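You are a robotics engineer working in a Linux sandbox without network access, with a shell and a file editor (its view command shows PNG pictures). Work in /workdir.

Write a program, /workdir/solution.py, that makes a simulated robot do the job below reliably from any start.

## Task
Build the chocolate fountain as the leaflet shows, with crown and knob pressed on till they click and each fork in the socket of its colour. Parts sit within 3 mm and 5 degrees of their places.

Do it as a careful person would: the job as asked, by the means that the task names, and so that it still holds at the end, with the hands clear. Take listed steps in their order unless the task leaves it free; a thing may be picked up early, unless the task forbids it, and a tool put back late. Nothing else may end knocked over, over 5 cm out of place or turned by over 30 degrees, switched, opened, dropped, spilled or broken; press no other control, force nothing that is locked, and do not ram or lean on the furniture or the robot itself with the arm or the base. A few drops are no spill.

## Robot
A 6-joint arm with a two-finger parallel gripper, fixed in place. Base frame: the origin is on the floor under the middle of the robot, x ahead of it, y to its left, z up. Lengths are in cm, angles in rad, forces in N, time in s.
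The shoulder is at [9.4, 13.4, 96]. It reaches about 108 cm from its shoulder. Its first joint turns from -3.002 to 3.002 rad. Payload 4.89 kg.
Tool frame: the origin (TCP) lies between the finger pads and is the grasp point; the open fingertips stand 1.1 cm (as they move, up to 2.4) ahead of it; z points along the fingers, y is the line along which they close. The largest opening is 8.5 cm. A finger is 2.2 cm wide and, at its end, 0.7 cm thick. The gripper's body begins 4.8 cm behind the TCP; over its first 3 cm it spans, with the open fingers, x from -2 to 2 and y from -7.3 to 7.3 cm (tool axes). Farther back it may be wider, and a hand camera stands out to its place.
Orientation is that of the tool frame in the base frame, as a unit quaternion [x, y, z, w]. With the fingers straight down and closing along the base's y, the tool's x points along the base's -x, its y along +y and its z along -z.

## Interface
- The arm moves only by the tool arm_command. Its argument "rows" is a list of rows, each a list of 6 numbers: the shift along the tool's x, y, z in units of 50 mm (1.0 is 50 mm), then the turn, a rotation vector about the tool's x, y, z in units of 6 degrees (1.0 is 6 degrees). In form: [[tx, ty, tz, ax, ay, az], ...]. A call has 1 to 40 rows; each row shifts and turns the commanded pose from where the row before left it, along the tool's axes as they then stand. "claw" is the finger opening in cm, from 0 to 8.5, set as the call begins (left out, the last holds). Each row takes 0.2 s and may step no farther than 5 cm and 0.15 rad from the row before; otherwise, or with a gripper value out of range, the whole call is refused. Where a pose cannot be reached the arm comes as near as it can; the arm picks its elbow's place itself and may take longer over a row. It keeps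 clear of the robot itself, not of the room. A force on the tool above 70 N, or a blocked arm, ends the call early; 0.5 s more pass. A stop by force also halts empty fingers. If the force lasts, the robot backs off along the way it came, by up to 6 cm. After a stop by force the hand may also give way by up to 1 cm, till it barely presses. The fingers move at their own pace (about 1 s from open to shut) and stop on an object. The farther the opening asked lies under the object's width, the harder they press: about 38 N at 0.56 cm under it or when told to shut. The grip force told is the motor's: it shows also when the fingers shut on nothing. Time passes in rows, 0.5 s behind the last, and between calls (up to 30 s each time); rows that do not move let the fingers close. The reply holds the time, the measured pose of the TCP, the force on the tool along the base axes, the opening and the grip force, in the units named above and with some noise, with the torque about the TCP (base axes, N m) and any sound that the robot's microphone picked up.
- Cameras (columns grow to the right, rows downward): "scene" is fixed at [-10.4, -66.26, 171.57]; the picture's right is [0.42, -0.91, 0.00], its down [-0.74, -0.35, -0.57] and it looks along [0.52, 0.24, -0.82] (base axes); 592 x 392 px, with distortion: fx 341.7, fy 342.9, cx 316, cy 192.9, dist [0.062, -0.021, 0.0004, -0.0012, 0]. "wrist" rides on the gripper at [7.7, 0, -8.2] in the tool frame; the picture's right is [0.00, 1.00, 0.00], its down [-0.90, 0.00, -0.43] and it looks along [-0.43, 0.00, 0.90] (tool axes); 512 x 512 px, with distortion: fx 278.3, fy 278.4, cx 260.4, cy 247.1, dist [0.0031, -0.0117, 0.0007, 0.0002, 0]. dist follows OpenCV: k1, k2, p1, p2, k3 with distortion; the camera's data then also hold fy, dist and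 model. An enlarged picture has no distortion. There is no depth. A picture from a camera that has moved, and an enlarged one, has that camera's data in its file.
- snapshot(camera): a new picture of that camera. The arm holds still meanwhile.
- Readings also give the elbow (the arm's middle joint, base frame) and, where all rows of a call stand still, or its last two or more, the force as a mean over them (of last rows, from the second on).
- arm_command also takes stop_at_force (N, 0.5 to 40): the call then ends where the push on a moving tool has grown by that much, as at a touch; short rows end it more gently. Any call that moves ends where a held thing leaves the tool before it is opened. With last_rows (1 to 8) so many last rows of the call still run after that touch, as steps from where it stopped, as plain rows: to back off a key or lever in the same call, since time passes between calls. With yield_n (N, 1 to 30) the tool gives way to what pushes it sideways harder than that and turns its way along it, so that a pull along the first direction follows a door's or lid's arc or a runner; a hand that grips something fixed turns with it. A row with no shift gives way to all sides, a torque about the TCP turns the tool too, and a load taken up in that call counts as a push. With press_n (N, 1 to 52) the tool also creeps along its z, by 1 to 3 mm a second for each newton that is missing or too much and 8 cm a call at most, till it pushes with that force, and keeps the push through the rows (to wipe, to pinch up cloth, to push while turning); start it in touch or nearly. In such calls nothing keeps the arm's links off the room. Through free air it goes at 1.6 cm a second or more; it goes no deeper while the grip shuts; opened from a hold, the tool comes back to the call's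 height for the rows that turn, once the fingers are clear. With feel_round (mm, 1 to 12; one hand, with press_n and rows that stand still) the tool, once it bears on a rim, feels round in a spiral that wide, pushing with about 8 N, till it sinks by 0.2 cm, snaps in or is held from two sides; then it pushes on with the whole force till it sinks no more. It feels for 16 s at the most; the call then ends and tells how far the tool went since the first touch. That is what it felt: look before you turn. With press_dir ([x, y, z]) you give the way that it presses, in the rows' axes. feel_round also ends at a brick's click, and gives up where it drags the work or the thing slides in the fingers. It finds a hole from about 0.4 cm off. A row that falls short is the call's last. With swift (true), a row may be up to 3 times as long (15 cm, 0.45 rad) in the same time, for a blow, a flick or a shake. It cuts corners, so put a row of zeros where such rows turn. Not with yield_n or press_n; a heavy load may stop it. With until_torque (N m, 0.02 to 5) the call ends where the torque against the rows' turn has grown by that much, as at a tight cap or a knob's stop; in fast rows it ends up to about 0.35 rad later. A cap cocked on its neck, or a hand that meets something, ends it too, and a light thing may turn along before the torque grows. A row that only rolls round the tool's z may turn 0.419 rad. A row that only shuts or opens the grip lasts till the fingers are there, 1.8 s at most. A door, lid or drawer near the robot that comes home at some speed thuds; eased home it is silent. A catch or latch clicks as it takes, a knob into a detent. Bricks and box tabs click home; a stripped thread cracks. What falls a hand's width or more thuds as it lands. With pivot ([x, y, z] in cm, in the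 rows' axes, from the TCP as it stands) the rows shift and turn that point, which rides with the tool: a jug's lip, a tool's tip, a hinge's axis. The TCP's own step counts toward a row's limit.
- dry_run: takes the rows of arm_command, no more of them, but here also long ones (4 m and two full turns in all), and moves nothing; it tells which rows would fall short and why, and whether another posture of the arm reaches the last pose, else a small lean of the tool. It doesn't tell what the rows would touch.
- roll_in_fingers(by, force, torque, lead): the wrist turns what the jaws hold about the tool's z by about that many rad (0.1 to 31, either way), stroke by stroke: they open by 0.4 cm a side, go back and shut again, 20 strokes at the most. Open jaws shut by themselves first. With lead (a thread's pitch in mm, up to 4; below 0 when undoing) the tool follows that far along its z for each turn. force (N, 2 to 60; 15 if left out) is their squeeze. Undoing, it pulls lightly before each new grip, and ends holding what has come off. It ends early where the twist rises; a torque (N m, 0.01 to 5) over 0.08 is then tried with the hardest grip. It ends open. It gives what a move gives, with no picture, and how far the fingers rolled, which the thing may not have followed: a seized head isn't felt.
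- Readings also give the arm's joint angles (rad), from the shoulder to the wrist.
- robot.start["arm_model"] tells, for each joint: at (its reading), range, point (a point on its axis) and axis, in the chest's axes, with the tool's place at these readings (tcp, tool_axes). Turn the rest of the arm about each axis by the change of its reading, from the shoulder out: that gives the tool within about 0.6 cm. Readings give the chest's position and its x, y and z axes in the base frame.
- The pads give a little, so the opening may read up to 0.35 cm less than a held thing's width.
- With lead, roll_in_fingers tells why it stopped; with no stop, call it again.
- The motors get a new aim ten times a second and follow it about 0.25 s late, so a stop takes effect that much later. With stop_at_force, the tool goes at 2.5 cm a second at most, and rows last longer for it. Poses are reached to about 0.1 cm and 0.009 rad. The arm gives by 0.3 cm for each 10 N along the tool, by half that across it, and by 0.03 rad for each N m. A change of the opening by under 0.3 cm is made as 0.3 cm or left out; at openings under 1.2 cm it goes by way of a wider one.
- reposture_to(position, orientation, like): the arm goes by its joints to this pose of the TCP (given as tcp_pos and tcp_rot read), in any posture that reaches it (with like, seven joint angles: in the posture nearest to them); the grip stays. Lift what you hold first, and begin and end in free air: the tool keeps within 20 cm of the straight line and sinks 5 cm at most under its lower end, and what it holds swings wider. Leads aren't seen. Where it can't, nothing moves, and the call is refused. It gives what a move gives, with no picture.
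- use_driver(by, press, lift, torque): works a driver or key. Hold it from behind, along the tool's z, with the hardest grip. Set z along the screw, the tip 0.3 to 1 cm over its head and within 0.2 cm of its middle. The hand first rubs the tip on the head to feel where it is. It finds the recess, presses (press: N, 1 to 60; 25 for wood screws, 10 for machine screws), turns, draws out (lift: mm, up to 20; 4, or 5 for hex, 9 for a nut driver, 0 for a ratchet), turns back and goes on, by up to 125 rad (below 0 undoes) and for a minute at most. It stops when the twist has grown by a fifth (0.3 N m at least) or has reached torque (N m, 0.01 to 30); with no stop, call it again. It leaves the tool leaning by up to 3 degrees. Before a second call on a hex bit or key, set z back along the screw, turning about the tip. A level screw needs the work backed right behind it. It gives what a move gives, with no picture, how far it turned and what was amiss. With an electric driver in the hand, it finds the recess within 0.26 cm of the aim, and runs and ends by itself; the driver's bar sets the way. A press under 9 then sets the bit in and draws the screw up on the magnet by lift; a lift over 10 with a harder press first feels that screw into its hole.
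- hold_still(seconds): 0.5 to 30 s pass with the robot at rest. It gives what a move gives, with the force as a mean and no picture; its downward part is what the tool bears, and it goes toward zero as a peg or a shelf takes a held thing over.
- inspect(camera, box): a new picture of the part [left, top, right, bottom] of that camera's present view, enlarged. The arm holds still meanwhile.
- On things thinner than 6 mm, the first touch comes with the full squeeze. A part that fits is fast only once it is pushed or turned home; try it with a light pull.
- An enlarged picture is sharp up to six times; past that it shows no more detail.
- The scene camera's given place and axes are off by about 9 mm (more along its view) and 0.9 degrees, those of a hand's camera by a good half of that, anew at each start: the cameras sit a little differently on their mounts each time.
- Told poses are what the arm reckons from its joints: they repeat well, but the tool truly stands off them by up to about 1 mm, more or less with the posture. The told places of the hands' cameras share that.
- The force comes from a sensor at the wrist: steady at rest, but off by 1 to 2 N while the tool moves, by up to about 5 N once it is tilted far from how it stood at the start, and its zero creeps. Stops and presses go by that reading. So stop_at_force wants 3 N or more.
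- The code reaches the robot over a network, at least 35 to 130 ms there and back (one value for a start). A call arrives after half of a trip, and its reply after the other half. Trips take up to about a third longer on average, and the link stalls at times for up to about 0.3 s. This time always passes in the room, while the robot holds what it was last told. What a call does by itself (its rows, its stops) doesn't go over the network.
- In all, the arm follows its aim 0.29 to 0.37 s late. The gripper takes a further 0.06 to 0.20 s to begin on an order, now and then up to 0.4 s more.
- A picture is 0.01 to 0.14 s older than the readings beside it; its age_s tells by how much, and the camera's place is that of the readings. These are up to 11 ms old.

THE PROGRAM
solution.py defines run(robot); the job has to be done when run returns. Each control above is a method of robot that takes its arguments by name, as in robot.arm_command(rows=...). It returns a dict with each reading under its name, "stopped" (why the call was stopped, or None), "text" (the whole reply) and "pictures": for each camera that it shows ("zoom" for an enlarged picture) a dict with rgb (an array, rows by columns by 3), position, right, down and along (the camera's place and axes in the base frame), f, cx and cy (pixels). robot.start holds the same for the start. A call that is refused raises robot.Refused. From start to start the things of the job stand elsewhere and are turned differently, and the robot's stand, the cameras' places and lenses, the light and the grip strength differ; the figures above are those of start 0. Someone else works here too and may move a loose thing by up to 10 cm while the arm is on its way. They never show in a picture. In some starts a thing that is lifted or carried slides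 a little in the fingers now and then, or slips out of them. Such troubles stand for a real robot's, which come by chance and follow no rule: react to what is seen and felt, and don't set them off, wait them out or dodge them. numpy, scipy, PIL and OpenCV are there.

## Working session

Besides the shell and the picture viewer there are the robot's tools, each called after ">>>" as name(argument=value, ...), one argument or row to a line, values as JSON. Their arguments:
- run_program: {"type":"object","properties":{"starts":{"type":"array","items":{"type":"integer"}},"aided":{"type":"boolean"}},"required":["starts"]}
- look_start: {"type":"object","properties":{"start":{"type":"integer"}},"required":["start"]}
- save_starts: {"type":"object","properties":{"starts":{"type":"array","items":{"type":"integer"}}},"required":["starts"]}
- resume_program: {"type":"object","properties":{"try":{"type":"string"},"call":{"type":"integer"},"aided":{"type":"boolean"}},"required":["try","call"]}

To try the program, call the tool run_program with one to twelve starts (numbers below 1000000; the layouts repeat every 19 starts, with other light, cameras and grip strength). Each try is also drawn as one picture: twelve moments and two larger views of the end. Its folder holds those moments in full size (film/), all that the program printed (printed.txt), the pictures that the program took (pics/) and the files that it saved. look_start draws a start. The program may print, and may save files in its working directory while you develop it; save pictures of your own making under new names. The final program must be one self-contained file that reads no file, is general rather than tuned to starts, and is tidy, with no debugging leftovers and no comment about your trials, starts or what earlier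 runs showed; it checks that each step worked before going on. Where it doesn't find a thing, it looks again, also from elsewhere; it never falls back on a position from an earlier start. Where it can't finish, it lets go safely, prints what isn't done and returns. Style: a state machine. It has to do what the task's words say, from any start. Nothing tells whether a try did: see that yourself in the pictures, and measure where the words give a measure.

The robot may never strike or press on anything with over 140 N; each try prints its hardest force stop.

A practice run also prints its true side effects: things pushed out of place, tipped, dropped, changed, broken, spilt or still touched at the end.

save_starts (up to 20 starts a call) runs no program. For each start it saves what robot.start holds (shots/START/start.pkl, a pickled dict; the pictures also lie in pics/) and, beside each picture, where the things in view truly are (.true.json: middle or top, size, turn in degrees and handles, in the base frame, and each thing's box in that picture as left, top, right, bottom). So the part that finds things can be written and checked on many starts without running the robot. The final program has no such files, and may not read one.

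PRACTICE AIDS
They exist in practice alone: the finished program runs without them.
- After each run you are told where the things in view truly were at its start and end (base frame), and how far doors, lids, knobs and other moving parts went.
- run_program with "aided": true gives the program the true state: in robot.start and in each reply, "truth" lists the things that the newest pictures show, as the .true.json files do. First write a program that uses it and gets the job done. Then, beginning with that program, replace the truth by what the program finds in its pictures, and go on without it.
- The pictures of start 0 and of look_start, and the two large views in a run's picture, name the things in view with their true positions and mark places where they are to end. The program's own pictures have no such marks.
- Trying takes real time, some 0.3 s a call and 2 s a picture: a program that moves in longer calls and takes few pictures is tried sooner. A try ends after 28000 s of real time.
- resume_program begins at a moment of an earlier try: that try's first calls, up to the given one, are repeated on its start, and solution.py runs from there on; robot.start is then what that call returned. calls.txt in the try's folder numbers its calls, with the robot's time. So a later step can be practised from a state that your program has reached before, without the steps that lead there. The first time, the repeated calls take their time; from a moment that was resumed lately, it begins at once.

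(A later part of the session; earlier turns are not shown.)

```bash
cd /workdir; cat src/a_head.py src/b_shapes.py src/b_things.py
```

```text
"""Builds the chocolate fountain in the order of its leaflet.

The hand's camera surveys the table and is calibrated on the fountain's base. Each part is then found by its
outline, taken, measured in the fingers, felt onto its seat and checked. A part that has been moved or has
slipped out of the fingers is looked for and taken again.

Lengths are in cm and angles in rad. A pose is a 4 x 4 matrix in the robot's base frame. A part's frame has
its origin in the middle of its foot and z along its axis.
"""
import math
from collections import Counter
from dataclasses import dataclass
from enum import Enum, auto
from functools import cached_property

import cv2
import numpy as np
from scipy.ndimage import maximum_filter, uniform_filter1d
from scipy.optimize import least_squares, linear_sum_assignment
from scipy.spatial import ConvexHull
from scipy.spatial.transform import Rotation

TABLE = 74.0
UP = np.array([0.0, 0.0, 1.0])


class Trouble(Exception):
    """A step did not work."""


# ---------------------------------------------------------------- poses

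def pose(position=(0, 0, 0), rotation=np.eye(3)):
    matrix = np.eye(4)
    matrix[:3, :3], matrix[:3, 3] = rotation, position
    return matrix


def turn(vector):
    return Rotation.from_rotvec(vector).as_matrix()


def turn_between(start, goal):
    """The rotation vector from one pose to another, in the axes of the first."""
    return Rotation.from_matrix(start[:3, :3].T @ goal[:3, :3]).as_rotvec()


def upright(position, yaw=0.0):
    return pose(position, turn(UP * yaw))


def spun(matrix, yaw):
    return matrix @ upright((0, 0, 0), yaw)


def shifted(matrix, offset):
    return pose(matrix[:3, 3] + offset, matrix[:3, :3])


def inverse(matrix):
    return pose(-matrix[:3, :3].T @ matrix[:3, 3], matrix[:3, :3].T)


def apply(matrix, points):
    return np.asarray(points) @ matrix[:3, :3].T + matrix[:3, 3]


def unit(vectors):
    return vectors / np.maximum(np.linalg.norm(vectors, axis=-1, keepdims=True), 1e-9)


def distance(first, second):
    return float(np.linalg.norm(np.subtract(first, second)))


def level(heading):
    return np.array([math.cos(heading), math.sin(heading), 0.0])


def bearing(vector):
    return math.atan2(vector[1], vector[0])


def slant(matrix):
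    """The angle between a frame's z and the vertical."""
    return math.acos(np.clip(matrix[2, 2], -1, 1))


def lies(matrix):
    return abs(matrix[2, 2]) < 0.55


def upside_down(matrix):
    return matrix[2, 2] <= -0.55


def towards(direction):
    """The least rotation that takes z to that direction."""
    return Rotation.align_vectors(direction, UP)[0].as_matrix()


def attitude(heading, tilt=0.0):
    """The tool's rotation: its camera looks towards heading, and its fingers swing that way by tilt."""
    return Rotation.from_euler("ZY", [heading, -tilt]).as_matrix() @ np.diag([-1.0, 1.0, -1.0])


def span(reach, step):
    count = round(reach / step)
    return np.arange(-count, count + 1) * step


HEADINGS = np.linspace(0, math.tau, 36, endpoint=False)


# ---------------------------------------------------------------- shapes

class Turned:
    """A turned body. Its section lists (radius, height), outwards along the foot and back over the top."""

    CELL = 0.04

    def __init__(self, *section, spot=(0.0, 0.0), rings=True):
        self.section, self.spot, self.rings = np.array(section, float), np.array([*spot, 0.0]), rings
        self.normals = unit((np.roll(self.section, -1, 0) - self.section)[:, ::-1] * [1, -1])
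        self.radius, self.height = self.section.max(0)
        self.middle, self.size = self.spot + UP * self.height / 2, math.hypot(self.radius, self.height / 2)
        self.solid = np.zeros((int(self.height / self.CELL) + 4, int(self.radius / self.CELL) + 4), np.uint8)
        cv2.fillPoly(self.solid, [np.round(self.section / self.CELL).astype(np.int32) + [0, 1]], 1)
        self.solid = cv2.erode(self.solid, np.ones((5, 5)))

    def contains(self, points):
        points = points - self.spot
        row = np.clip(points[..., 2] / self.CELL + 1.5, 0, self.solid.shape[0] - 1)
        column = np.minimum(np.hypot(points[..., 0], points[..., 1]) / self.CELL + 0.5, self.solid.shape[1] - 1)
        return self.solid[row.astype(int), column.astype(int)] > 0

    def edges(self, eye):
        """Points and directions of its creases and of its contour as seen from the eye."""
        eye, pieces = eye - self.spot, []
        for k, (radius, z) in enumerate(self.section):
            if radius == 0:
                continue
            out = circle(1, 0, int(min(72, 20 + 12 * radius)))
            ring = out * radius + UP * z
            normals = self.normals[[k - 1, k]]
            before, after = (((out * n[0] + UP * n[1]) * (eye - ring)).sum(1) > 0 for n in normals)
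            shown = (before | after) if normals[0] @ normals[1] < 0.75 else (before != after)
            pieces.append((ring[shown & self.rings], np.cross(UP, out)[shown & self.rings]))
            next_radius, next_z = self.section[(k + 1) % len(self.section)]
            across, upward = normals[1]
            if across > 0 and next_z - z > 0.3:
                cosine = (radius - upward * (eye[2] - z) / across) / max(math.hypot(eye[0], eye[1]), 1e-6)
                for sign in (-1, 1) if abs(cosine) < 1 else ():
                    side = level(bearing(eye) + sign * math.acos(cosine))
                    pieces.append(line(side * radius + UP * z, side * next_radius + UP * next_z))
        points, directions = map(np.vstack, zip(*pieces))
        return points + self.spot, directions


class Screw:
    """A screw's flight round the z axis. Its upper face crosses the x axis at the height phase."""

    def __init__(self, radius, bottom, top, pitch, thickness, phase):
        self.radius, self.bottom, self.top = radius, bottom, top
        self.pitch, self.thickness, self.phase = pitch, thickness, phase
        self.middle, self.size = UP * top / 2, math.hypot(radius, top / 2)

    def contains(self, points):
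        x, y, z = np.moveaxis(points, -1, 0)
        depth = (self.phase + np.arctan2(y, x) / math.tau * self.pitch - z) % self.pitch
        return (np.hypot(x, y) < self.radius - 0.04) & (depth < self.thickness) & (z > self.bottom) & (z < self.top)

    def edges(self, eye):
        z = np.arange(self.top, self.bottom, -self.pitch / 24)
        angles = (z - self.phase) / self.pitch * math.tau
        rim = np.stack([self.radius * np.cos(angles), self.radius * np.sin(angles), z], 1)
        return np.vstack([rim, rim - UP * self.thickness]), np.tile(unit(np.gradient(rim, axis=0)), (2, 1))


class Block:
    """A convex body with these corners."""

    def __init__(self, corners):
        self.corners, self.faces = corners, ConvexHull(corners).equations
        self.middle = corners.mean(0)
        self.size = np.linalg.norm(corners - self.middle, axis=1).max()

    def contains(self, points):
        return (points @ self.faces[:, :3].T + self.faces[:, 3] < 0).all(-1)


def circle(radius, z, count):
    angles = np.linspace(0, math.tau, count, endpoint=False)
    return np.stack([radius * np.cos(angles), radius * np.sin(angles), np.full(count, float(z))], 1)


def line(start, end, spacing=0.2):
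    count = math.ceil(np.linalg.norm(end - start) / spacing)
    return start + np.outer((np.arange(count) + 0.5) / count, end - start), np.tile(unit(end - start), (count, 1))


def hidden(points, eye, bodies):
    """Which of the points lie behind one of the bodies, given as (shapes, pose)."""
    result = np.zeros(len(points), bool)
    for shapes, at in bodies:
        starts = apply(inverse(at), points)
        ways = unit(eye - points) @ at[:3, :3]
        for shape in shapes:
            size, offset = shape.size, shape.middle - starts
            nearest = (offset * ways).sum(1)
            rays = np.flatnonzero(~result & ((offset ** 2).sum(1) - nearest ** 2 < size ** 2) & (nearest > -size))
            lengths = np.maximum(nearest[rays, None] + np.arange(-size, size, 0.12), 0)
            result[rays] = shape.contains(starts[rays, None] + lengths[..., None] * ways[rays, None]).any(1)
    return result


def outline(shapes, at, eye, others=()):
    """Points and directions of the edges that an eye sees on the shapes, in their own frame."""
    points, directions = map(np.vstack, zip(*(shape.edges(apply(inverse(at), eye)) for shape in shapes)))
    seen = ~hidden(apply(at, points), eye, [(shapes, at), *others])
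    return points[seen], directions[seen]


# ---------------------------------------------------------------- the fountain

# A colour is a tone (see tones) and its spread.
STEEL = (0.06, -0.12, 4.8), (0.09, 0.10, 1.0)
WHITE = (0.03, -0.10, 5.3), (0.07, 0.10, 0.45)
SHADED_WHITE = (0.05, -0.11, 5.1), (0.08, 0.10, 0.7)
BLACK = (0.05, -0.06, 3.8), (0.10, 0.12, 0.7)
GOLD = (0.28, -0.90, 4.3), (0.15, 0.28, 1.0)
COLOURS = {"blue": ((-0.28, 0.42, 4.6), (0.25, 0.3, 1.0)), "green": ((-0.42, -0.48, 4.5), (0.25, 0.2, 1.0)),
           "yellow": ((0.13, -1.05, 5.0), (0.12, 0.35, 0.6)), "red": ((0.92, -0.08, 4.5), (0.28, 0.2, 1.0))}

# The base's frame lies on the table under the hub, with x towards the knob's pin.
SOCKETS = [(6.4, 8.8), (10.0, 5.2), (10.0, -5.2), (6.4, -8.8)]
PIN = (10.6, 0.0)
HOUSING = [Turned((0, 2.05), (6.95, 2.05), (6.95, 3.95), (6.8, 4.25), (6.5, 4.4), (5.8, 4.4), (5.8, 4.45), (0, 4.45)),
           Turned((0, 4.47), (1.26, 4.47), (1.26, 6.77), (1.06, 7.0), (0.57, 7.0), (0.42, 6.8), (0.42, 5.2), (0, 5.2))]
BASE = HOUSING + [Turned((0.45, 2), (0.93, 2), (0.93, 6.0), (0.61, 6.0), (0.45, 5.85), spot=spot) for spot in SOCKETS]
BASE_MIDDLE = (2.7, 0.0, 4.0)
AUGER_STAND = Turned((0.5, 0), (2.8, 0), (2.8, 1.8), (0.5, 1.8))


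def base_drums(base):
    drums = [(BASE_MIDDLE[:2], 11.0, 2.0), ((0, 0), 7.0, 4.5), ((0, 0), 1.25, 7.0), (PIN, 0.3, 3.0)]
    drums += [(spot, 0.95, 6.0) for spot in SOCKETS]
    return [(*apply(base, [*spot, 0])[:2], radius, TABLE + top) for spot, radius, top in drums]


@dataclass(eq=False)
class Part:
    """Heights are those in the part's own frame, except seat."""
    name: str
    shapes: list
    colour: tuple
    core: np.ndarray          # points inside it, which show its colour from any side
    bulk: list                # (radius, bottom, top)
    width: float              # between the fingers
    grip: float               # the height at which it is taken
    seat: float               # the height of its foot over the table in the finished fountain
    entry: float              # how far over its seat it begins to slide on
    grip_radius: float = 0.0  # for a part that is taken by its wall
    let_go: float = 0.0       # how far over its seat the hand has to let it slide on by itself
    press_width: float = 0.0  # for a part that clicks: the opening at which the fingertips bear on its top
    symmetry: int = 0         # for a part that is not round: how often it repeats in a full turn

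    @property
    def height(self):
        return self.bulk[-1][2]

    @property
    def radius(self):
        return max(radius for radius, _, _ in self.bulk)

    @property
    def may_overturn(self):
        return self.height < 3

    @cached_property
    def balls(self):
        balls = []
        for radius, bottom, top in self.bulk:
            size = min(radius, (top - bottom) / 2)
            for z in np.linspace(bottom + size, top - size, math.ceil((top - bottom) / size) - 1):
                ring = circle(radius - size, z, 10) if radius > 1.3 * size else [UP * z]
                balls += [(*centre, size) for centre in ring]
        return np.array(balls)

    def middle(self, at):
        return apply(at, UP * self.height / 2)

    def overturned(self, at):
        return at @ pose(UP * self.height, turn([math.pi, 0, 0]))

    def hull(self, at):
        return apply(at, np.vstack([circle(radius, z, 12) for radius, *ends in self.bulk for z in ends]))

    def drums(self, at):
        if slant(at) < 0.1:
            return [(*at[:2, 3], radius, at[2, 3] + top) for radius, _, top in self.bulk]
        return [(x, y, radius, z + radius) for x, y, z, radius in carry_balls(at[None], self.balls)[0]]


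def tier(size, rim, bore, seat, let_go=0.0):
    collar = bore + 0.41
    shape = Turned((bore, 1.26), (rim - 0.5, 0), (rim, 0), (rim, 0.27), (collar, 1.5), (collar, 2.5), (bore, 2.5))
    return Part(f"{size} tier", [shape], STEEL, circle(rim - 0.8, 0.5, 16), [(rim, 0, 1.5), (collar, 1.5, 2.5)],
                width=2 * collar, grip=1.65, seat=seat, entry=17.75 - seat, let_go=let_go)


def fork(colour):
    handle = Turned((0, 3.55), (0.65, 3.55), (0.65, 10.2), (0.58, 10.43), (0.42, 10.57), (0.2, 10.6), (0, 10.6))
    tines = Turned((0, 0), (0.36, 0), (0.36, 2.1), (0.13, 2.2), (0.13, 3.55), (0, 3.55), rings=False)
    return Part(f"{colour} fork", [handle, tines], COLOURS[colour], np.outer(np.arange(3.9, 10.4, 0.4), UP),
                [(0.4, 0, 3.5), (0.65, 3.5, 10.6)], width=1.3, grip=7.05, seat=2.4, entry=3.6)


KNOB = Part("knob", [Turned((0, 0), (1.19, 0), (1.19, 1.58), (1.13, 1.72), (1.0, 1.78), (0, 1.8))],
            BLACK, circle(0.7, 1.0, 10), [(1.2, 0, 1.8)], width=2.4, grip=0.5, seat=2.0, entry=1.0, press_width=0.6)
BASIN = Part("basin",
             [Turned((1.32, 0), (6.1, 0), (7.95, 1.65), (8.0, 3.37), (7.65, 3.37), (7.6, 1.68), (6.0, 0.28), (1.32, 0.28))],
             STEEL, circle(4.0, 0.2, 16), [(8.0, 0, 3.4)], width=0.4, grip=1.85, seat=4.5, entry=2.5, grip_radius=7.82)
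AUGER = Part("auger",
             [Turned((0, 0), (0.37, 0), (0.37, 1.8), (0.9, 1.8), (0.9, 2.05), (0.44, 2.05), (0.44, 12.65), (0.3, 12.8),
                     (0, 12.8)), Screw(1.11, 2.3, 12.5, 1.645, 0.25, 12.05)],
             SHADED_WHITE, np.outer([3.9, 7.4, 10.4, 12.4], UP), [(0.4, 0, 1.8), (1.1, 1.8, 12.8)],
             width=2.2, grip=7.5, seat=5.2, entry=1.8, symmetry=1)
COLUMN = Part("column",
              [Turned((1.32, 0), (2.38, 0), (2.38, 4.55), (2.13, 4.8), (2.13, 7.8), (1.88, 8.03), (1.88, 10.89),
                      (1.62, 11.1), (1.62, 14.15), (1.32, 14.15))],
              STEEL, circle(1.47, 14.0, 10), [(2.38, 0, 4.7), (2.13, 4.7, 7.9), (1.88, 7.9, 11.0), (1.62, 11.0, 14.2)],
              width=3.75, grip=8.5, seat=4.8, entry=13.2, symmetry=3)
CROWN = Part("crown",
             [Turned((1.7, 0), (2.05, 0), (2.05, 0.7), (2.6, 1.3), (2.6, 2.2), (2.3, 2.2), (2.19, 1.43), (1.34, 1.1),
                     (1.34, 0.75), (1.7, 0.75))],
             GOLD, circle(2.1, 1.2, 12), [(2.6, 0, 2.2)], width=5.2, grip=1.0, seat=18.2, entry=0.8, press_width=4.1)
TIERS = [tier("large", 5.86, 2.19, 8.55, let_go=2.25), tier("medium", 4.77, 1.94, 11.75), tier("small", 3.73, 1.69, 14.75)]
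FORKS = [fork(colour) for colour in COLOURS]
LEAFLET_ORDER = [KNOB, BASIN, AUGER, COLUMN, *TIERS, CROWN, *FORKS]
# A small part's outline can be mistaken for a piece of a large one's, so the large ones are searched first.
SEARCH_ORDER = [BASIN, *TIERS, AUGER, COLUMN, CROWN, *FORKS, KNOB]
```

```bash
cd /workdir; cat src/c_arm.py src/d_vision.py
```

```text
# ---------------------------------------------------------------- the arm

SHOULDER = np.array([6.0, 0.0, 96.0])
UPPER_ARM, FOREARM, SIDE_STEP, WRIST_STEP, TOOL_LENGTH = 42.5, 39.2, 13.4, 10.0, 24.2
JOINT_LOW = np.array([-1.87, -1.6, 0.25, -1.1, 0.3, -2.98])  # the first joint is limited by the robot's mast
JOINT_HIGH = np.array([2.9, 1.9, 2.7, 4.7, 2.85, 2.98])
OPEN = 8.5
PAD_HALF_WIDTH = 1.1


def azimuth(position):
    return bearing(position - SHOULDER)


def tip_reach(opening):
    """How far the fingertips stand ahead of the TCP."""
    return math.sqrt(5.7 ** 2 - (opening / 2 - 0.6) ** 2) - 3.23


def opening_for(width):
    return min(width + 1.5, OPEN)


def hand_balls(opening):
    """The hand as balls (x, y, z, radius) in the tool frame."""
    tip, half = tip_reach(opening), opening / 2
    balls = [(0, 0, -9.7, 3.8), (0, 0, -13, 3.9), (0, 0, -17, 3.9), (0, 0, -21, 4.5), (0, 0, -24.2, 5.2),
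             (0, 0, -27, 4.6), (0, 0, -6.9, 2.1), (8.3, 0, -9.4, 2.3), (5, 0, -10.6, 1.2), (-4.0, 0, -8.4, 2.4)]
    for side in (-1, 1):
        balls += [(x, side * (half + 0.38), tip - back, 0.4) for x in (-0.7, 0.7) for back in (0.4, 1.2, 2.0)]
        balls += [(0, side * (half + 0.9), tip - 3.0, 1.1), (0, side * (half + 1.3), tip - 4.4, 1.4),
                  (0, side * (half / 2 + 2.9), tip / 2 - 4.9, 1.5), (0, side * (4.2 + half / 3), -6.0, 1.6),
                  (0, side * 2.2, -6.9, 2.1)]
    return np.array(balls, float)


def solve_arm(tools):
    """For a stack of tool poses: the room left to the joints' ends (below 0: out of reach), the joints'
    angles, and the arm's links as balls."""
    tools = np.asarray(tools)
    z_axis = tools[:, :3, 2]
    wrist = tools[:, :3, 3] - TOOL_LENGTH * z_axis - SHOULDER
    spread = np.maximum(np.hypot(wrist[:, 0], wrist[:, 1]), SIDE_STEP + 0.1)
    pan = np.arctan2(wrist[:, 1], wrist[:, 0]) - np.arcsin(SIDE_STEP / spread)
    out = np.stack([np.cos(pan), np.sin(pan), 0 * pan], 1)
    side = np.cross(UP, out)
    step = unit(np.cross(z_axis, side))
    bend = wrist - WRIST_STEP * step - SIDE_STEP * side
    far, high = (bend * out).sum(1), bend[:, 2]
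    cosine = (far ** 2 + high ** 2 - UPPER_ARM ** 2 - FOREARM ** 2) / (2 * UPPER_ARM * FOREARM)
    elbow = np.arccos(np.clip(cosine, -1, 1))
    lift = np.arctan2(far, high) - np.arctan2(FOREARM * np.sin(elbow), UPPER_ARM + FOREARM * np.cos(elbow))
    pitch = lift + elbow + np.arctan2(step[:, 2], (step * out).sum(1))
    swing = np.arccos(np.clip((z_axis * side).sum(1), -1, 1))
    roll = np.arctan2((step * tools[:, :3, 1]).sum(1), -(step * tools[:, :3, 0]).sum(1))
    joints = np.stack([pan, lift, elbow, pitch, swing, roll], 1)
    room = np.minimum(joints - JOINT_LOW, JOINT_HIGH - joints).min(1) - np.maximum(cosine - 1, 0)
    elbow_at = UPPER_ARM * (np.sin(lift)[:, None] * out + np.cos(lift)[:, None] * UP)
    centres = [bend + offset * side for offset in (-2.5, 3, 8, 13.4)] + [wrist - 5 * step, wrist - 13 * step]
    centres += [bend + share * (elbow_at - bend) for share in (0.17, 0.34, 0.5, 0.7)]
    radii = np.broadcast_to(np.array([5.2] * 4 + [4.6] * 6)[:, None], (len(tools), 10, 1))
    return room, joints, np.concatenate([np.stack(centres, 1) + SHOULDER, radii], 2)


def tool_at(joints):
    pan, lift, elbow, pitch, swing, roll = joints
    out, side = level(pan), level(pan + math.pi / 2)
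    upper, fore, step = (math.sin(angle) * out + math.cos(angle) * UP
                         for angle in (lift, lift + elbow, math.pi / 2 + lift + elbow - pitch))
    z_axis = math.cos(swing) * side + math.sin(swing) * np.cross(side, step)
    y_axis = math.sin(roll) * step + math.cos(roll) * np.cross(step, z_axis)
    position = SHOULDER + UPPER_ARM * upper + FOREARM * fore + WRIST_STEP * step + SIDE_STEP * side
    return pose(position + TOOL_LENGTH * z_axis, np.column_stack([np.cross(y_axis, z_axis), y_axis, z_axis]))


def carry_balls(tools, balls):
    centres = np.einsum("nij,kj->nki", tools[:, :3, :3], balls[:, :3]) + tools[:, None, :3, 3]
    return np.concatenate([centres, np.broadcast_to(balls[:, 3:], (len(tools), len(balls), 1))], 2)


def strides(start, goal, stride):
    return max(distance(start[:3, 3], goal[:3, 3]) / stride, np.linalg.norm(turn_between(start, goal)) / 0.135)


def straight(start, goal, stride):
    """Poses along the straight line to the goal."""
    shares = np.linspace(0, 1, max(1, math.ceil(strides(start, goal, stride))) + 1)[1:]
    way, twist = goal[:3, 3] - start[:3, 3], turn_between(start, goal)
    return [pose(start[:3, 3] + share * way, start[:3, :3] @ turn(share * twist)) for share in shares]


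def swung(start, goal, stride):
    """Poses on the way to the goal, with all joints turning evenly."""
    first, last = solve_arm([start, goal])[1]
    rough = [tool_at(joints) for joints in np.linspace(first, last, 9)]
    count = max(1, math.ceil(8 * max(strides(a, b, stride) for a, b in zip(rough, rough[1:]))))
    return [tool_at(joints) for joints in np.linspace(first, last, count + 1)[1:]]


class Room:
    """What the arm has to keep clear of: the table, upright drums (x, y, radius, top) and slabs (pose, half size)."""

    STAND = (SHOULDER[0], SHOULDER[1], 17.0, 104.0)
    WIDE_BERTH = 2.5

    def __init__(self, drums, slabs):
        self.drums, self.slabs = np.array([self.STAND, *drums], float), slabs

    def gaps_beside(self, points):
        """The gap between each point and the nearest drum or slab."""
        drums = self.drums
        aside = np.hypot(points[..., :1] - drums[:, 0], points[..., 1:2] - drums[:, 1]) - drums[:, 2]
        above = points[..., 2:] - drums[:, 3]
        gap = np.hypot(np.maximum(aside, 0), np.maximum(above, 0)) + np.minimum(np.maximum(aside, above), 0)
        gap = gap.min(-1)
        for frame, half_size in self.slabs:
            beyond = np.abs(apply(inverse(frame), points)) - half_size
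            gap = np.minimum(gap, np.linalg.norm(np.maximum(beyond, 0), axis=-1))
        return gap

    def gaps(self, balls):
        """The gap between each ball and whatever is nearest to it. The fingers' small balls may near the table."""
        over_table = balls[..., 2] - TABLE + np.where(balls[..., 3] < 0.5, 2.0, 0.0)
        return np.minimum(self.gaps_beside(balls[..., :3]), over_table) - balls[..., 3]

    def arm_gaps(self, tools, balls):
        """For each tool pose the gaps of the arm's links and of the balls that the tool carries."""
        return np.hstack([self.gaps(solve_arm(tools)[2]) - 1.0, self.gaps(carry_balls(np.asarray(tools), balls))])

    def crowding(self, tools, opening, rise=0.0):
        """A cost for working at each pose and that much above it; infinite where the arm can't."""
        room, joints, _ = solve_arm(tools)
        cost = 0.5 * np.abs(joints[:, 5]) + 10 * np.maximum(0.3 - room, 0)
        for height in {0.0, rise / 2, rise}:
            raised = [shifted(tool, UP * height) for tool in tools]
            gaps = self.arm_gaps(raised, hand_balls(opening))
            possible = (gaps.min(1) > 0.1) & (solve_arm(raised)[0] > 0.03)
            cost += np.where(possible, (np.maximum(3 - gaps, 0) ** 3).sum(1) / 4, np.inf)
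        return cost

    def route(self, start, goal, balls):
        """The lowest way up, across and down that keeps well clear of everything, or None."""
        end_gaps = np.maximum(self.arm_gaps([start, goal], balls).min(1), -0.5) - 0.1
        best, least_lack = None, self.WIDE_BERTH - 0.6
        for rise in (0, 3, 6, 10, 15, 21, 28):
            for draw_in in (0, 6, 14):
                corners = [shifted(end, -draw_in * level(azimuth(end[:3, 3]))) for end in (start, goal)]
                for corner in corners:
                    corner[2, 3] = max(start[2, 3], goal[2, 3]) + rise
                if solve_arm(corners)[0].min() < -0.05:
                    continue
                path = straight(start, corners[0], 3) + swung(*corners, 3.5) + straight(corners[1], goal, 3)
                room, joints, _ = solve_arm([start, *path])
                if room.min() < -0.05 or np.abs(np.diff(joints, axis=0)).max() > 0.8:
                    continue
                away = np.linalg.norm(np.array(path)[:, None, :3, 3] - [start[:3, 3], goal[:3, 3]], axis=2)
                wanted = np.minimum((end_gaps + 0.25 * away).min(1), self.WIDE_BERTH)
                gaps = self.arm_gaps(path, balls).min(1)
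                if (gaps >= wanted).all():
                    return path
                if (gaps >= np.minimum(wanted, 0.5)).all() and (wanted - gaps).max() < least_lack:
                    best, least_lack = path, (wanted - gaps).max()
        return best

    def low_route(self, start, goal, balls):
        """A route that keeps to the start's height till something is in the way, so that a load can't fall far."""
        way = swung(start, pose((*goal[:2, 3], start[2, 3]), goal[:3, :3]), 3.5)
        clear = (self.arm_gaps(way, balls).min(1) > self.WIDE_BERTH) & (solve_arm(way)[0] > 0)
        low = way[:max(np.append(clear, False).argmin() - 2, 0)]
        onwards = self.route([start, *low][-1], goal, balls)
        return low + onwards if onwards else self.route(start, goal, balls)


class Arm:
    """Moves the tool. The robot's rows count from the commanded pose, so that pose is tracked here."""

    def __init__(self, robot):
        self.robot, self.sounds = robot, []
        self.read(robot.start)
        self.aim = self.tool.copy()
        self.opening = self.width

    def read(self, reply):
        self.tool = pose(reply["tcp_pos"], Rotation.from_quat(reply["tcp_rot"]).as_matrix())
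        self.width, self.stopped = reply["width"], reply["stopped"] or ""
        self.sounds += [sound.strip() for sound in (reply.get("heard") or "").split(",") if sound]

    def rows_to(self, path):
        return [[*(apply(inverse(a), b[:3, 3]) / 5).tolist(), *(turn_between(a, b) / math.radians(6)).tolist()]
                for a, b in zip([self.aim, *path], path)]

    def reaches(self, path):
        """Asks the robot itself whether it can run through these poses."""
        sparse = path[::-math.ceil(len(path) / 40)][::-1]
        try:
            return "would fall short" not in self.robot.dry_run(rows=self.rows_to(sparse))
        except self.robot.Refused:
            return False

    def follow(self, path, **options):
        """Runs through the poses; returns whether the arm got to the last one unhindered."""
        for first in range(0, len(path), 40):
            piece = path[first:first + 40]
            self.read(self.robot.arm_command(rows=self.rows_to(piece), **options))
            self.aim = piece[-1].copy()
            if self.stopped:
                self.aim = self.tool.copy()
                if "left the tool" in self.stopped:
                    raise Trouble("it slipped out of the fingers")
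                return False
        return True

    def travel(self, path):
        """A move through free air, where the commanded pose ends within the motors' rounding of the measured one."""
        if path is None:
            raise Trouble("there is no clear way for the arm")
        if not self.follow([*path, path[-1]]):
            raise Trouble(f"the arm was stopped on its way ({self.stopped})")
        offset = np.clip(self.aim[:3, 3] - self.tool[:3, 3], -0.06, 0.06)
        twist = np.clip(turn_between(self.tool, self.aim), -0.006, 0.006)
        self.aim = pose(self.tool[:3, 3] + offset, self.tool[:3, :3] @ turn(twist))

    def rise(self, height, stride=1.5):
        self.travel(straight(self.aim, shifted(self.aim, UP * height), stride))

    def settle(self, goal):
        """Moves to a goal nearby and takes out what is left of the error."""
        for _ in range(3):
            self.travel(straight(self.aim, goal, 1.5))
            if np.abs(self.tool[:3, 3] - goal[:3, 3]).max() < 0.08:
                return
        if distance(self.tool[:3, 3], goal[:3, 3]) > 0.3:
            raise Trouble("the arm does not reach its aim")

    def feel(self, goal, force, stride):
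        """Moves towards the goal till it meets that force; returns whether it met it."""
        return not self.follow(straight(self.aim, goal, stride), stop_at_force=force)

    def feel_round(self):
        """Presses lightly downwards and circles till the held part sinks."""
        self.follow([self.aim] * 3, press_n=6, feel_round=4, press_dir=(-UP @ self.tool[:3, :3]).tolist())
        self.aim = self.tool.copy()

    def set_fingers(self, opening):
        self.opening = opening
        self.follow([self.aim] * 2, claw=float(opening))

    def wait(self, seconds):
        self.read(self.robot.hold_still(seconds=seconds))


# ---------------------------------------------------------------- pictures

def nudges(steps):
    """Poses for rows of three shifts and a rotation vector."""
    steps = np.atleast_2d(steps)
    matrices = np.tile(np.eye(4), (len(steps), 1, 1))
    matrices[:, :3, :3], matrices[:, :3, 3] = turn(steps[:, 3:]), steps[:, :3]
    return matrices


def sample(image, pixels):
    pixels = pixels.astype(np.float32)
    return cv2.remap(image, pixels[..., 0], pixels[..., 1], cv2.INTER_LINEAR)


def doubled(vectors):
    """Vectors at twice their angle, so that opposite ones become alike."""
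    x, y = vectors[..., 0], vectors[..., 1]
    return np.stack([x * x - y * y, 2 * x * y], -1)


def edge_field(shades, faint=0.12):
    """The doubled direction of the gradient: of length 1 on a clear edge and near 0 elsewhere."""
    dx, dy = (cv2.Sobel(shades, cv2.CV_32F, *order) / 8 for order in ((1, 0), (0, 1)))
    xx, yy, xy = (cv2.transform(product, np.ones((1, 3))) for product in (dx * dx, dy * dy, dx * dy))
    return np.dstack([xx - yy, 2 * xy]) / (xx + yy + faint ** 2)[..., None]


def tones(rgb):
    """Red and blue against green, and the brightness, all as logarithms."""
    red, green, blue = np.moveaxis(np.log(np.asarray(rgb, np.float32) + 8), -1, 0)
    return np.stack([red - green, blue - green, (red + green + blue) / 3], -1)


def likeness(tone, colour):
    """From 0 to 1: how well a tone agrees with a colour, given as a tone and its spread."""
    return np.exp(-0.5 * (((tone - np.float32(colour[0])) / np.float32(colour[1])) ** 2).sum(-1))


def hand_blocks(opening):
    """What the hand's camera sees of the hand, in the tool frame."""
    tip, half = tip_reach(opening), opening / 2
    pad = [(1.15, half + out, tip - back) for out in (0.1, 0.8) for back in (0, 3.9)] + [(0.8, half + 1.5, tip - 0.9)]
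    links = [(1.4, half + 0.3, tip - 3.2), (1.4, half + 2.6, tip - 2.9), (2.0, half / 3 + 5.6, -5.6),
             (2.0, half / 3 + 4.5, -8.5), (2.0, 1.2, -7.0)]
    palm = [(2.2, 0, -4.9), (2.2, 3.5, -4.9), (3.8, 0, -7.5), (3.8, 3.8, -7.5)]
    return [Block(np.vstack([np.array(corners) * [x, side, 1] for x in (-1, 1)]))
            for corners in (pad, links, palm) for side in (-1, 1)]


class Camera:
    """The hand's camera. Its mount starts as the robot tells it and is corrected by calibration."""

    def __init__(self, robot, arm):
        self.robot, self.arm = robot, arm
        self.lens = robot.start["pictures"]["wrist"]
        axes = np.column_stack([self.lens[axis] for axis in ("right", "down", "along")])
        self.mount = inverse(arm.tool) @ pose(self.lens["position"], axes)

    def wide(self):
        data = self.robot.snapshot(camera="wrist")["pictures"]["wrist"]
        return Picture(self, data, self.arm.tool, self.arm.width)

    def close(self, points, margin):
        """An enlarged picture of the points and that much round them."""
        seen = apply(inverse(self.arm.tool @ self.mount), points)
        scale = self.lens["f"] / np.maximum(seen[:, 2:], 3)
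        pixels = seen[:, :2] * scale + [self.lens["cx"], self.lens["cy"]]
        last = min(self.lens["rgb"].shape[:2]) - 1
        low, high = np.clip([(pixels - margin * scale).min(0), (pixels + margin * scale).max(0)], 0, last)
        size = max(last / 5, (high - low).max())
        low = np.clip((low + high - size) / 2, 0, last - size)
        data = self.robot.inspect(camera="wrist", box=[int(end) for end in (*low, *(low + size))])["pictures"]["zoom"]
        return Picture(self, data, self.arm.tool, self.arm.width)


class Picture:
    def __init__(self, camera, data, tool, opening):
        self.camera, self.tool, self.hand = camera, tool, hand_blocks(opening)
        self.lens = np.array([[data["f"], 0, data["cx"]], [0, data.get("fy", data["f"]), data["cy"]], [0, 0, 1]])
        self.rgb = cv2.undistort(np.ascontiguousarray(data["rgb"]), self.lens, np.array(data.get("dist", [0.0] * 5)))
        self.shades = cv2.GaussianBlur(np.sqrt(self.rgb.astype(np.float32) + 4), (0, 0), 0.9)
        self.edges, self.tones = edge_field(self.shades), tones(self.rgb)

    @property
    def frame(self):
        return self.tool @ self.camera.mount

    @property
    def eye(self):
        return self.frame[:3, 3]

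    def project(self, points, frame=None):
        seen = apply(inverse(self.frame if frame is None else frame), points) @ self.lens.T
        return seen[..., :2] / np.maximum(seen[..., 2:], 0.5)

    def scale(self, points):
        """Pixels to the cm at these points."""
        return self.lens[0, 0] / np.maximum((points - self.eye) @ self.frame[:3, 2], 3)

    def without(self, mask, corners):
        pixels = self.project(corners).round().astype(np.int32)
        return cv2.fillConvexPoly(mask.copy(), cv2.convexHull(pixels), 0)

    @cached_property
    def free(self):
        """1 where neither the hand nor the picture's border is in the way."""
        mask = np.pad(np.ones(np.subtract(self.rgb.shape[:2], 2), np.uint8), 1)
        for block in self.hand:
            mask = self.without(mask, apply(self.tool, block.corners))
        return cv2.erode(mask, np.ones((9, 9)))

    def shows(self, point):
        return bool(sample(self.free, self.project(point)[None, None])[0, 0])

    def outline(self, shapes, at, others):
        """The edge points that should show, in the shapes' frame, and the edges' normals in the picture."""
        points, directions = outline(shapes, at, self.eye, [(self.hand, self.tool), *others])
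        pixels = self.project(apply(at, points))
        along = self.project(apply(at, points + 0.01 * directions)) - pixels
        shown = ((pixels > 4) & (pixels < np.array(self.rgb.shape[1::-1]) - 5)).all(1)
        return points[shown], unit(along[shown, ::-1] * [1, -1])

    def nearest_edges(self, pixels, normals, reach):
        """How far along each normal the best edge lies, and how clear it is (0 to 1)."""
        offsets = np.arange(-math.ceil(reach) - 1.5, math.ceil(reach) + 1.6, 0.5)
        probes = pixels[:, None] + offsets[:, None] * normals[:, None]
        shades = sample(self.shades, probes)
        slope = np.linalg.norm(shades[:, 2:] - shades[:, :-2], axis=2)
        clear = (sample(self.edges, probes[:, 2:-2]) * doubled(normals)[:, None]).sum(2)
        left, middle, right = slope[:, :-2], slope[:, 1:-1], slope[:, 2:]
        peaks = (middle > left) & (middle >= right) & (np.abs(offsets[2:-2]) <= reach)
        merit = peaks * np.maximum(clear, 0) * middle ** 0.3 * np.exp(-(offsets[2:-2] / reach) ** 2)
        best = np.arange(len(pixels)), merit.argmax(1)
        fine = 0.25 * (left - right)[best] / np.minimum((left - 2 * middle + right)[best], -1e-6)
        return offsets[2:-2][best[1]] + np.clip(fine, -0.25, 0.25), np.maximum(clear * peaks, 0)[best]


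def colour_share(pictures, points, colour):
    """How well the pictures show that colour at the points."""
    shares = []
    for picture in pictures:
        pixels = picture.project(points)[None]
        shares += likeness(sample(picture.tones, pixels), colour)[sample(picture.free, pixels) > 0].tolist()
    return np.mean(shares) if shares else 0.0


@dataclass
class Match:
    at: np.ndarray
    support: float  # the share of its outline that lies on edges of the pictures
    points: int     # how much outline there was to see


def refine(pictures, shapes, guess, frame, slack, others=()):
    """Draws the shapes' outline onto the pictures' edges. slack is how far the guess may be off: three
    shifts and three turns in the axes of frame."""
    loose, change = np.flatnonzero(slack), np.zeros(6)
    prior = np.array(slack, float)[loose] ** -2
    for reach in (0.25, 0.15, 0.1, 0.07, None):
        at, *trials = frame @ nudges([change, *(change + 1e-4 * np.eye(6)[loose])]) @ inverse(frame) @ guess
        rows = []
        for picture in pictures:
            points, normals = picture.outline(shapes, at, others)
            if len(points) < 8:
                continue
            pixels, scale = picture.project(apply(at, points)), picture.scale(apply(at, points)).mean()
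            offsets, clear = picture.nearest_edges(pixels, normals, max(1.5, (reach or 0.06) * scale))
            slopes = [((picture.project(apply(trial, points)) - pixels) * normals).sum(1) / 1e-4 for trial in trials]
            rows.append(np.column_stack([clear, np.column_stack([offsets, *slopes]) / max(0.5, 0.03 * scale)]))
        if not rows:
            return Match(guess, 0.0, 0)
        table = np.vstack(rows)
        clear, offsets, slopes = table[:, 0], table[:, 1], table[:, 2:]
        if reach is None:
            return Match(at, float((clear > 0.5).mean()), len(clear))
        step = np.zeros(len(loose))
        for softness in (16, 6, 2, 1):
            weights = 0.1 * clear ** 2 / (1 + (offsets - slopes @ step) ** 2 / softness)
            step = np.linalg.solve(slopes.T * weights @ slopes + np.diag(prior),
                                   slopes.T * weights @ offsets - prior * change[loose])
        change[loose] += step


def locate(pictures, shapes, guess, frame, ranges, slack, others=(), tries=4):
    """Tries the shapes at a grid of poses round the guess and refines the best few. ranges maps an axis
    (0 to 2 shifts, 3 to 5 turns, in the axes of frame) to the values to try."""
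    grid = np.meshgrid(*ranges.values(), indexing="ij")
    steps = np.zeros((grid[0].size, 6))
    steps[:, list(ranges)] = np.stack(grid, -1).reshape(len(steps), -1)
    trials = frame @ nudges(steps) @ inverse(frame) @ guess
    scores = np.zeros(len(trials))
    for picture in pictures:
        points, normals = picture.outline(shapes, guess, others)
        if len(points) < 8:
            continue
        points, normals = (values[::1 + len(points) // 300] for values in (points, normals))
        blur = max(0.6, 0.06 * picture.scale(apply(guess, points)).mean())
        edges = cv2.GaussianBlur(picture.edges, (0, 0), blur)
        for first in range(0, len(trials), 2000):
            some = trials[first:first + 2000]
            pixels = picture.project(points @ some[:, :3, :3].transpose(0, 2, 1) + some[:, None, :3, 3])
            scores[first:first + 2000] += (sample(edges, pixels) * doubled(normals)).sum((1, 2))
    peaks = np.flatnonzero(scores == maximum_filter(scores.reshape(grid[0].shape), 3).ravel())
    matches = [refine(pictures, shapes, trials[k], frame, slack, others)
               for k in peaks[np.argsort(-scores[peaks])[:tries]]]
    most = max(match.points for match in matches)
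    return max(matches, key=lambda match: match.support * math.sqrt(match.points / max(most, 1)))
```

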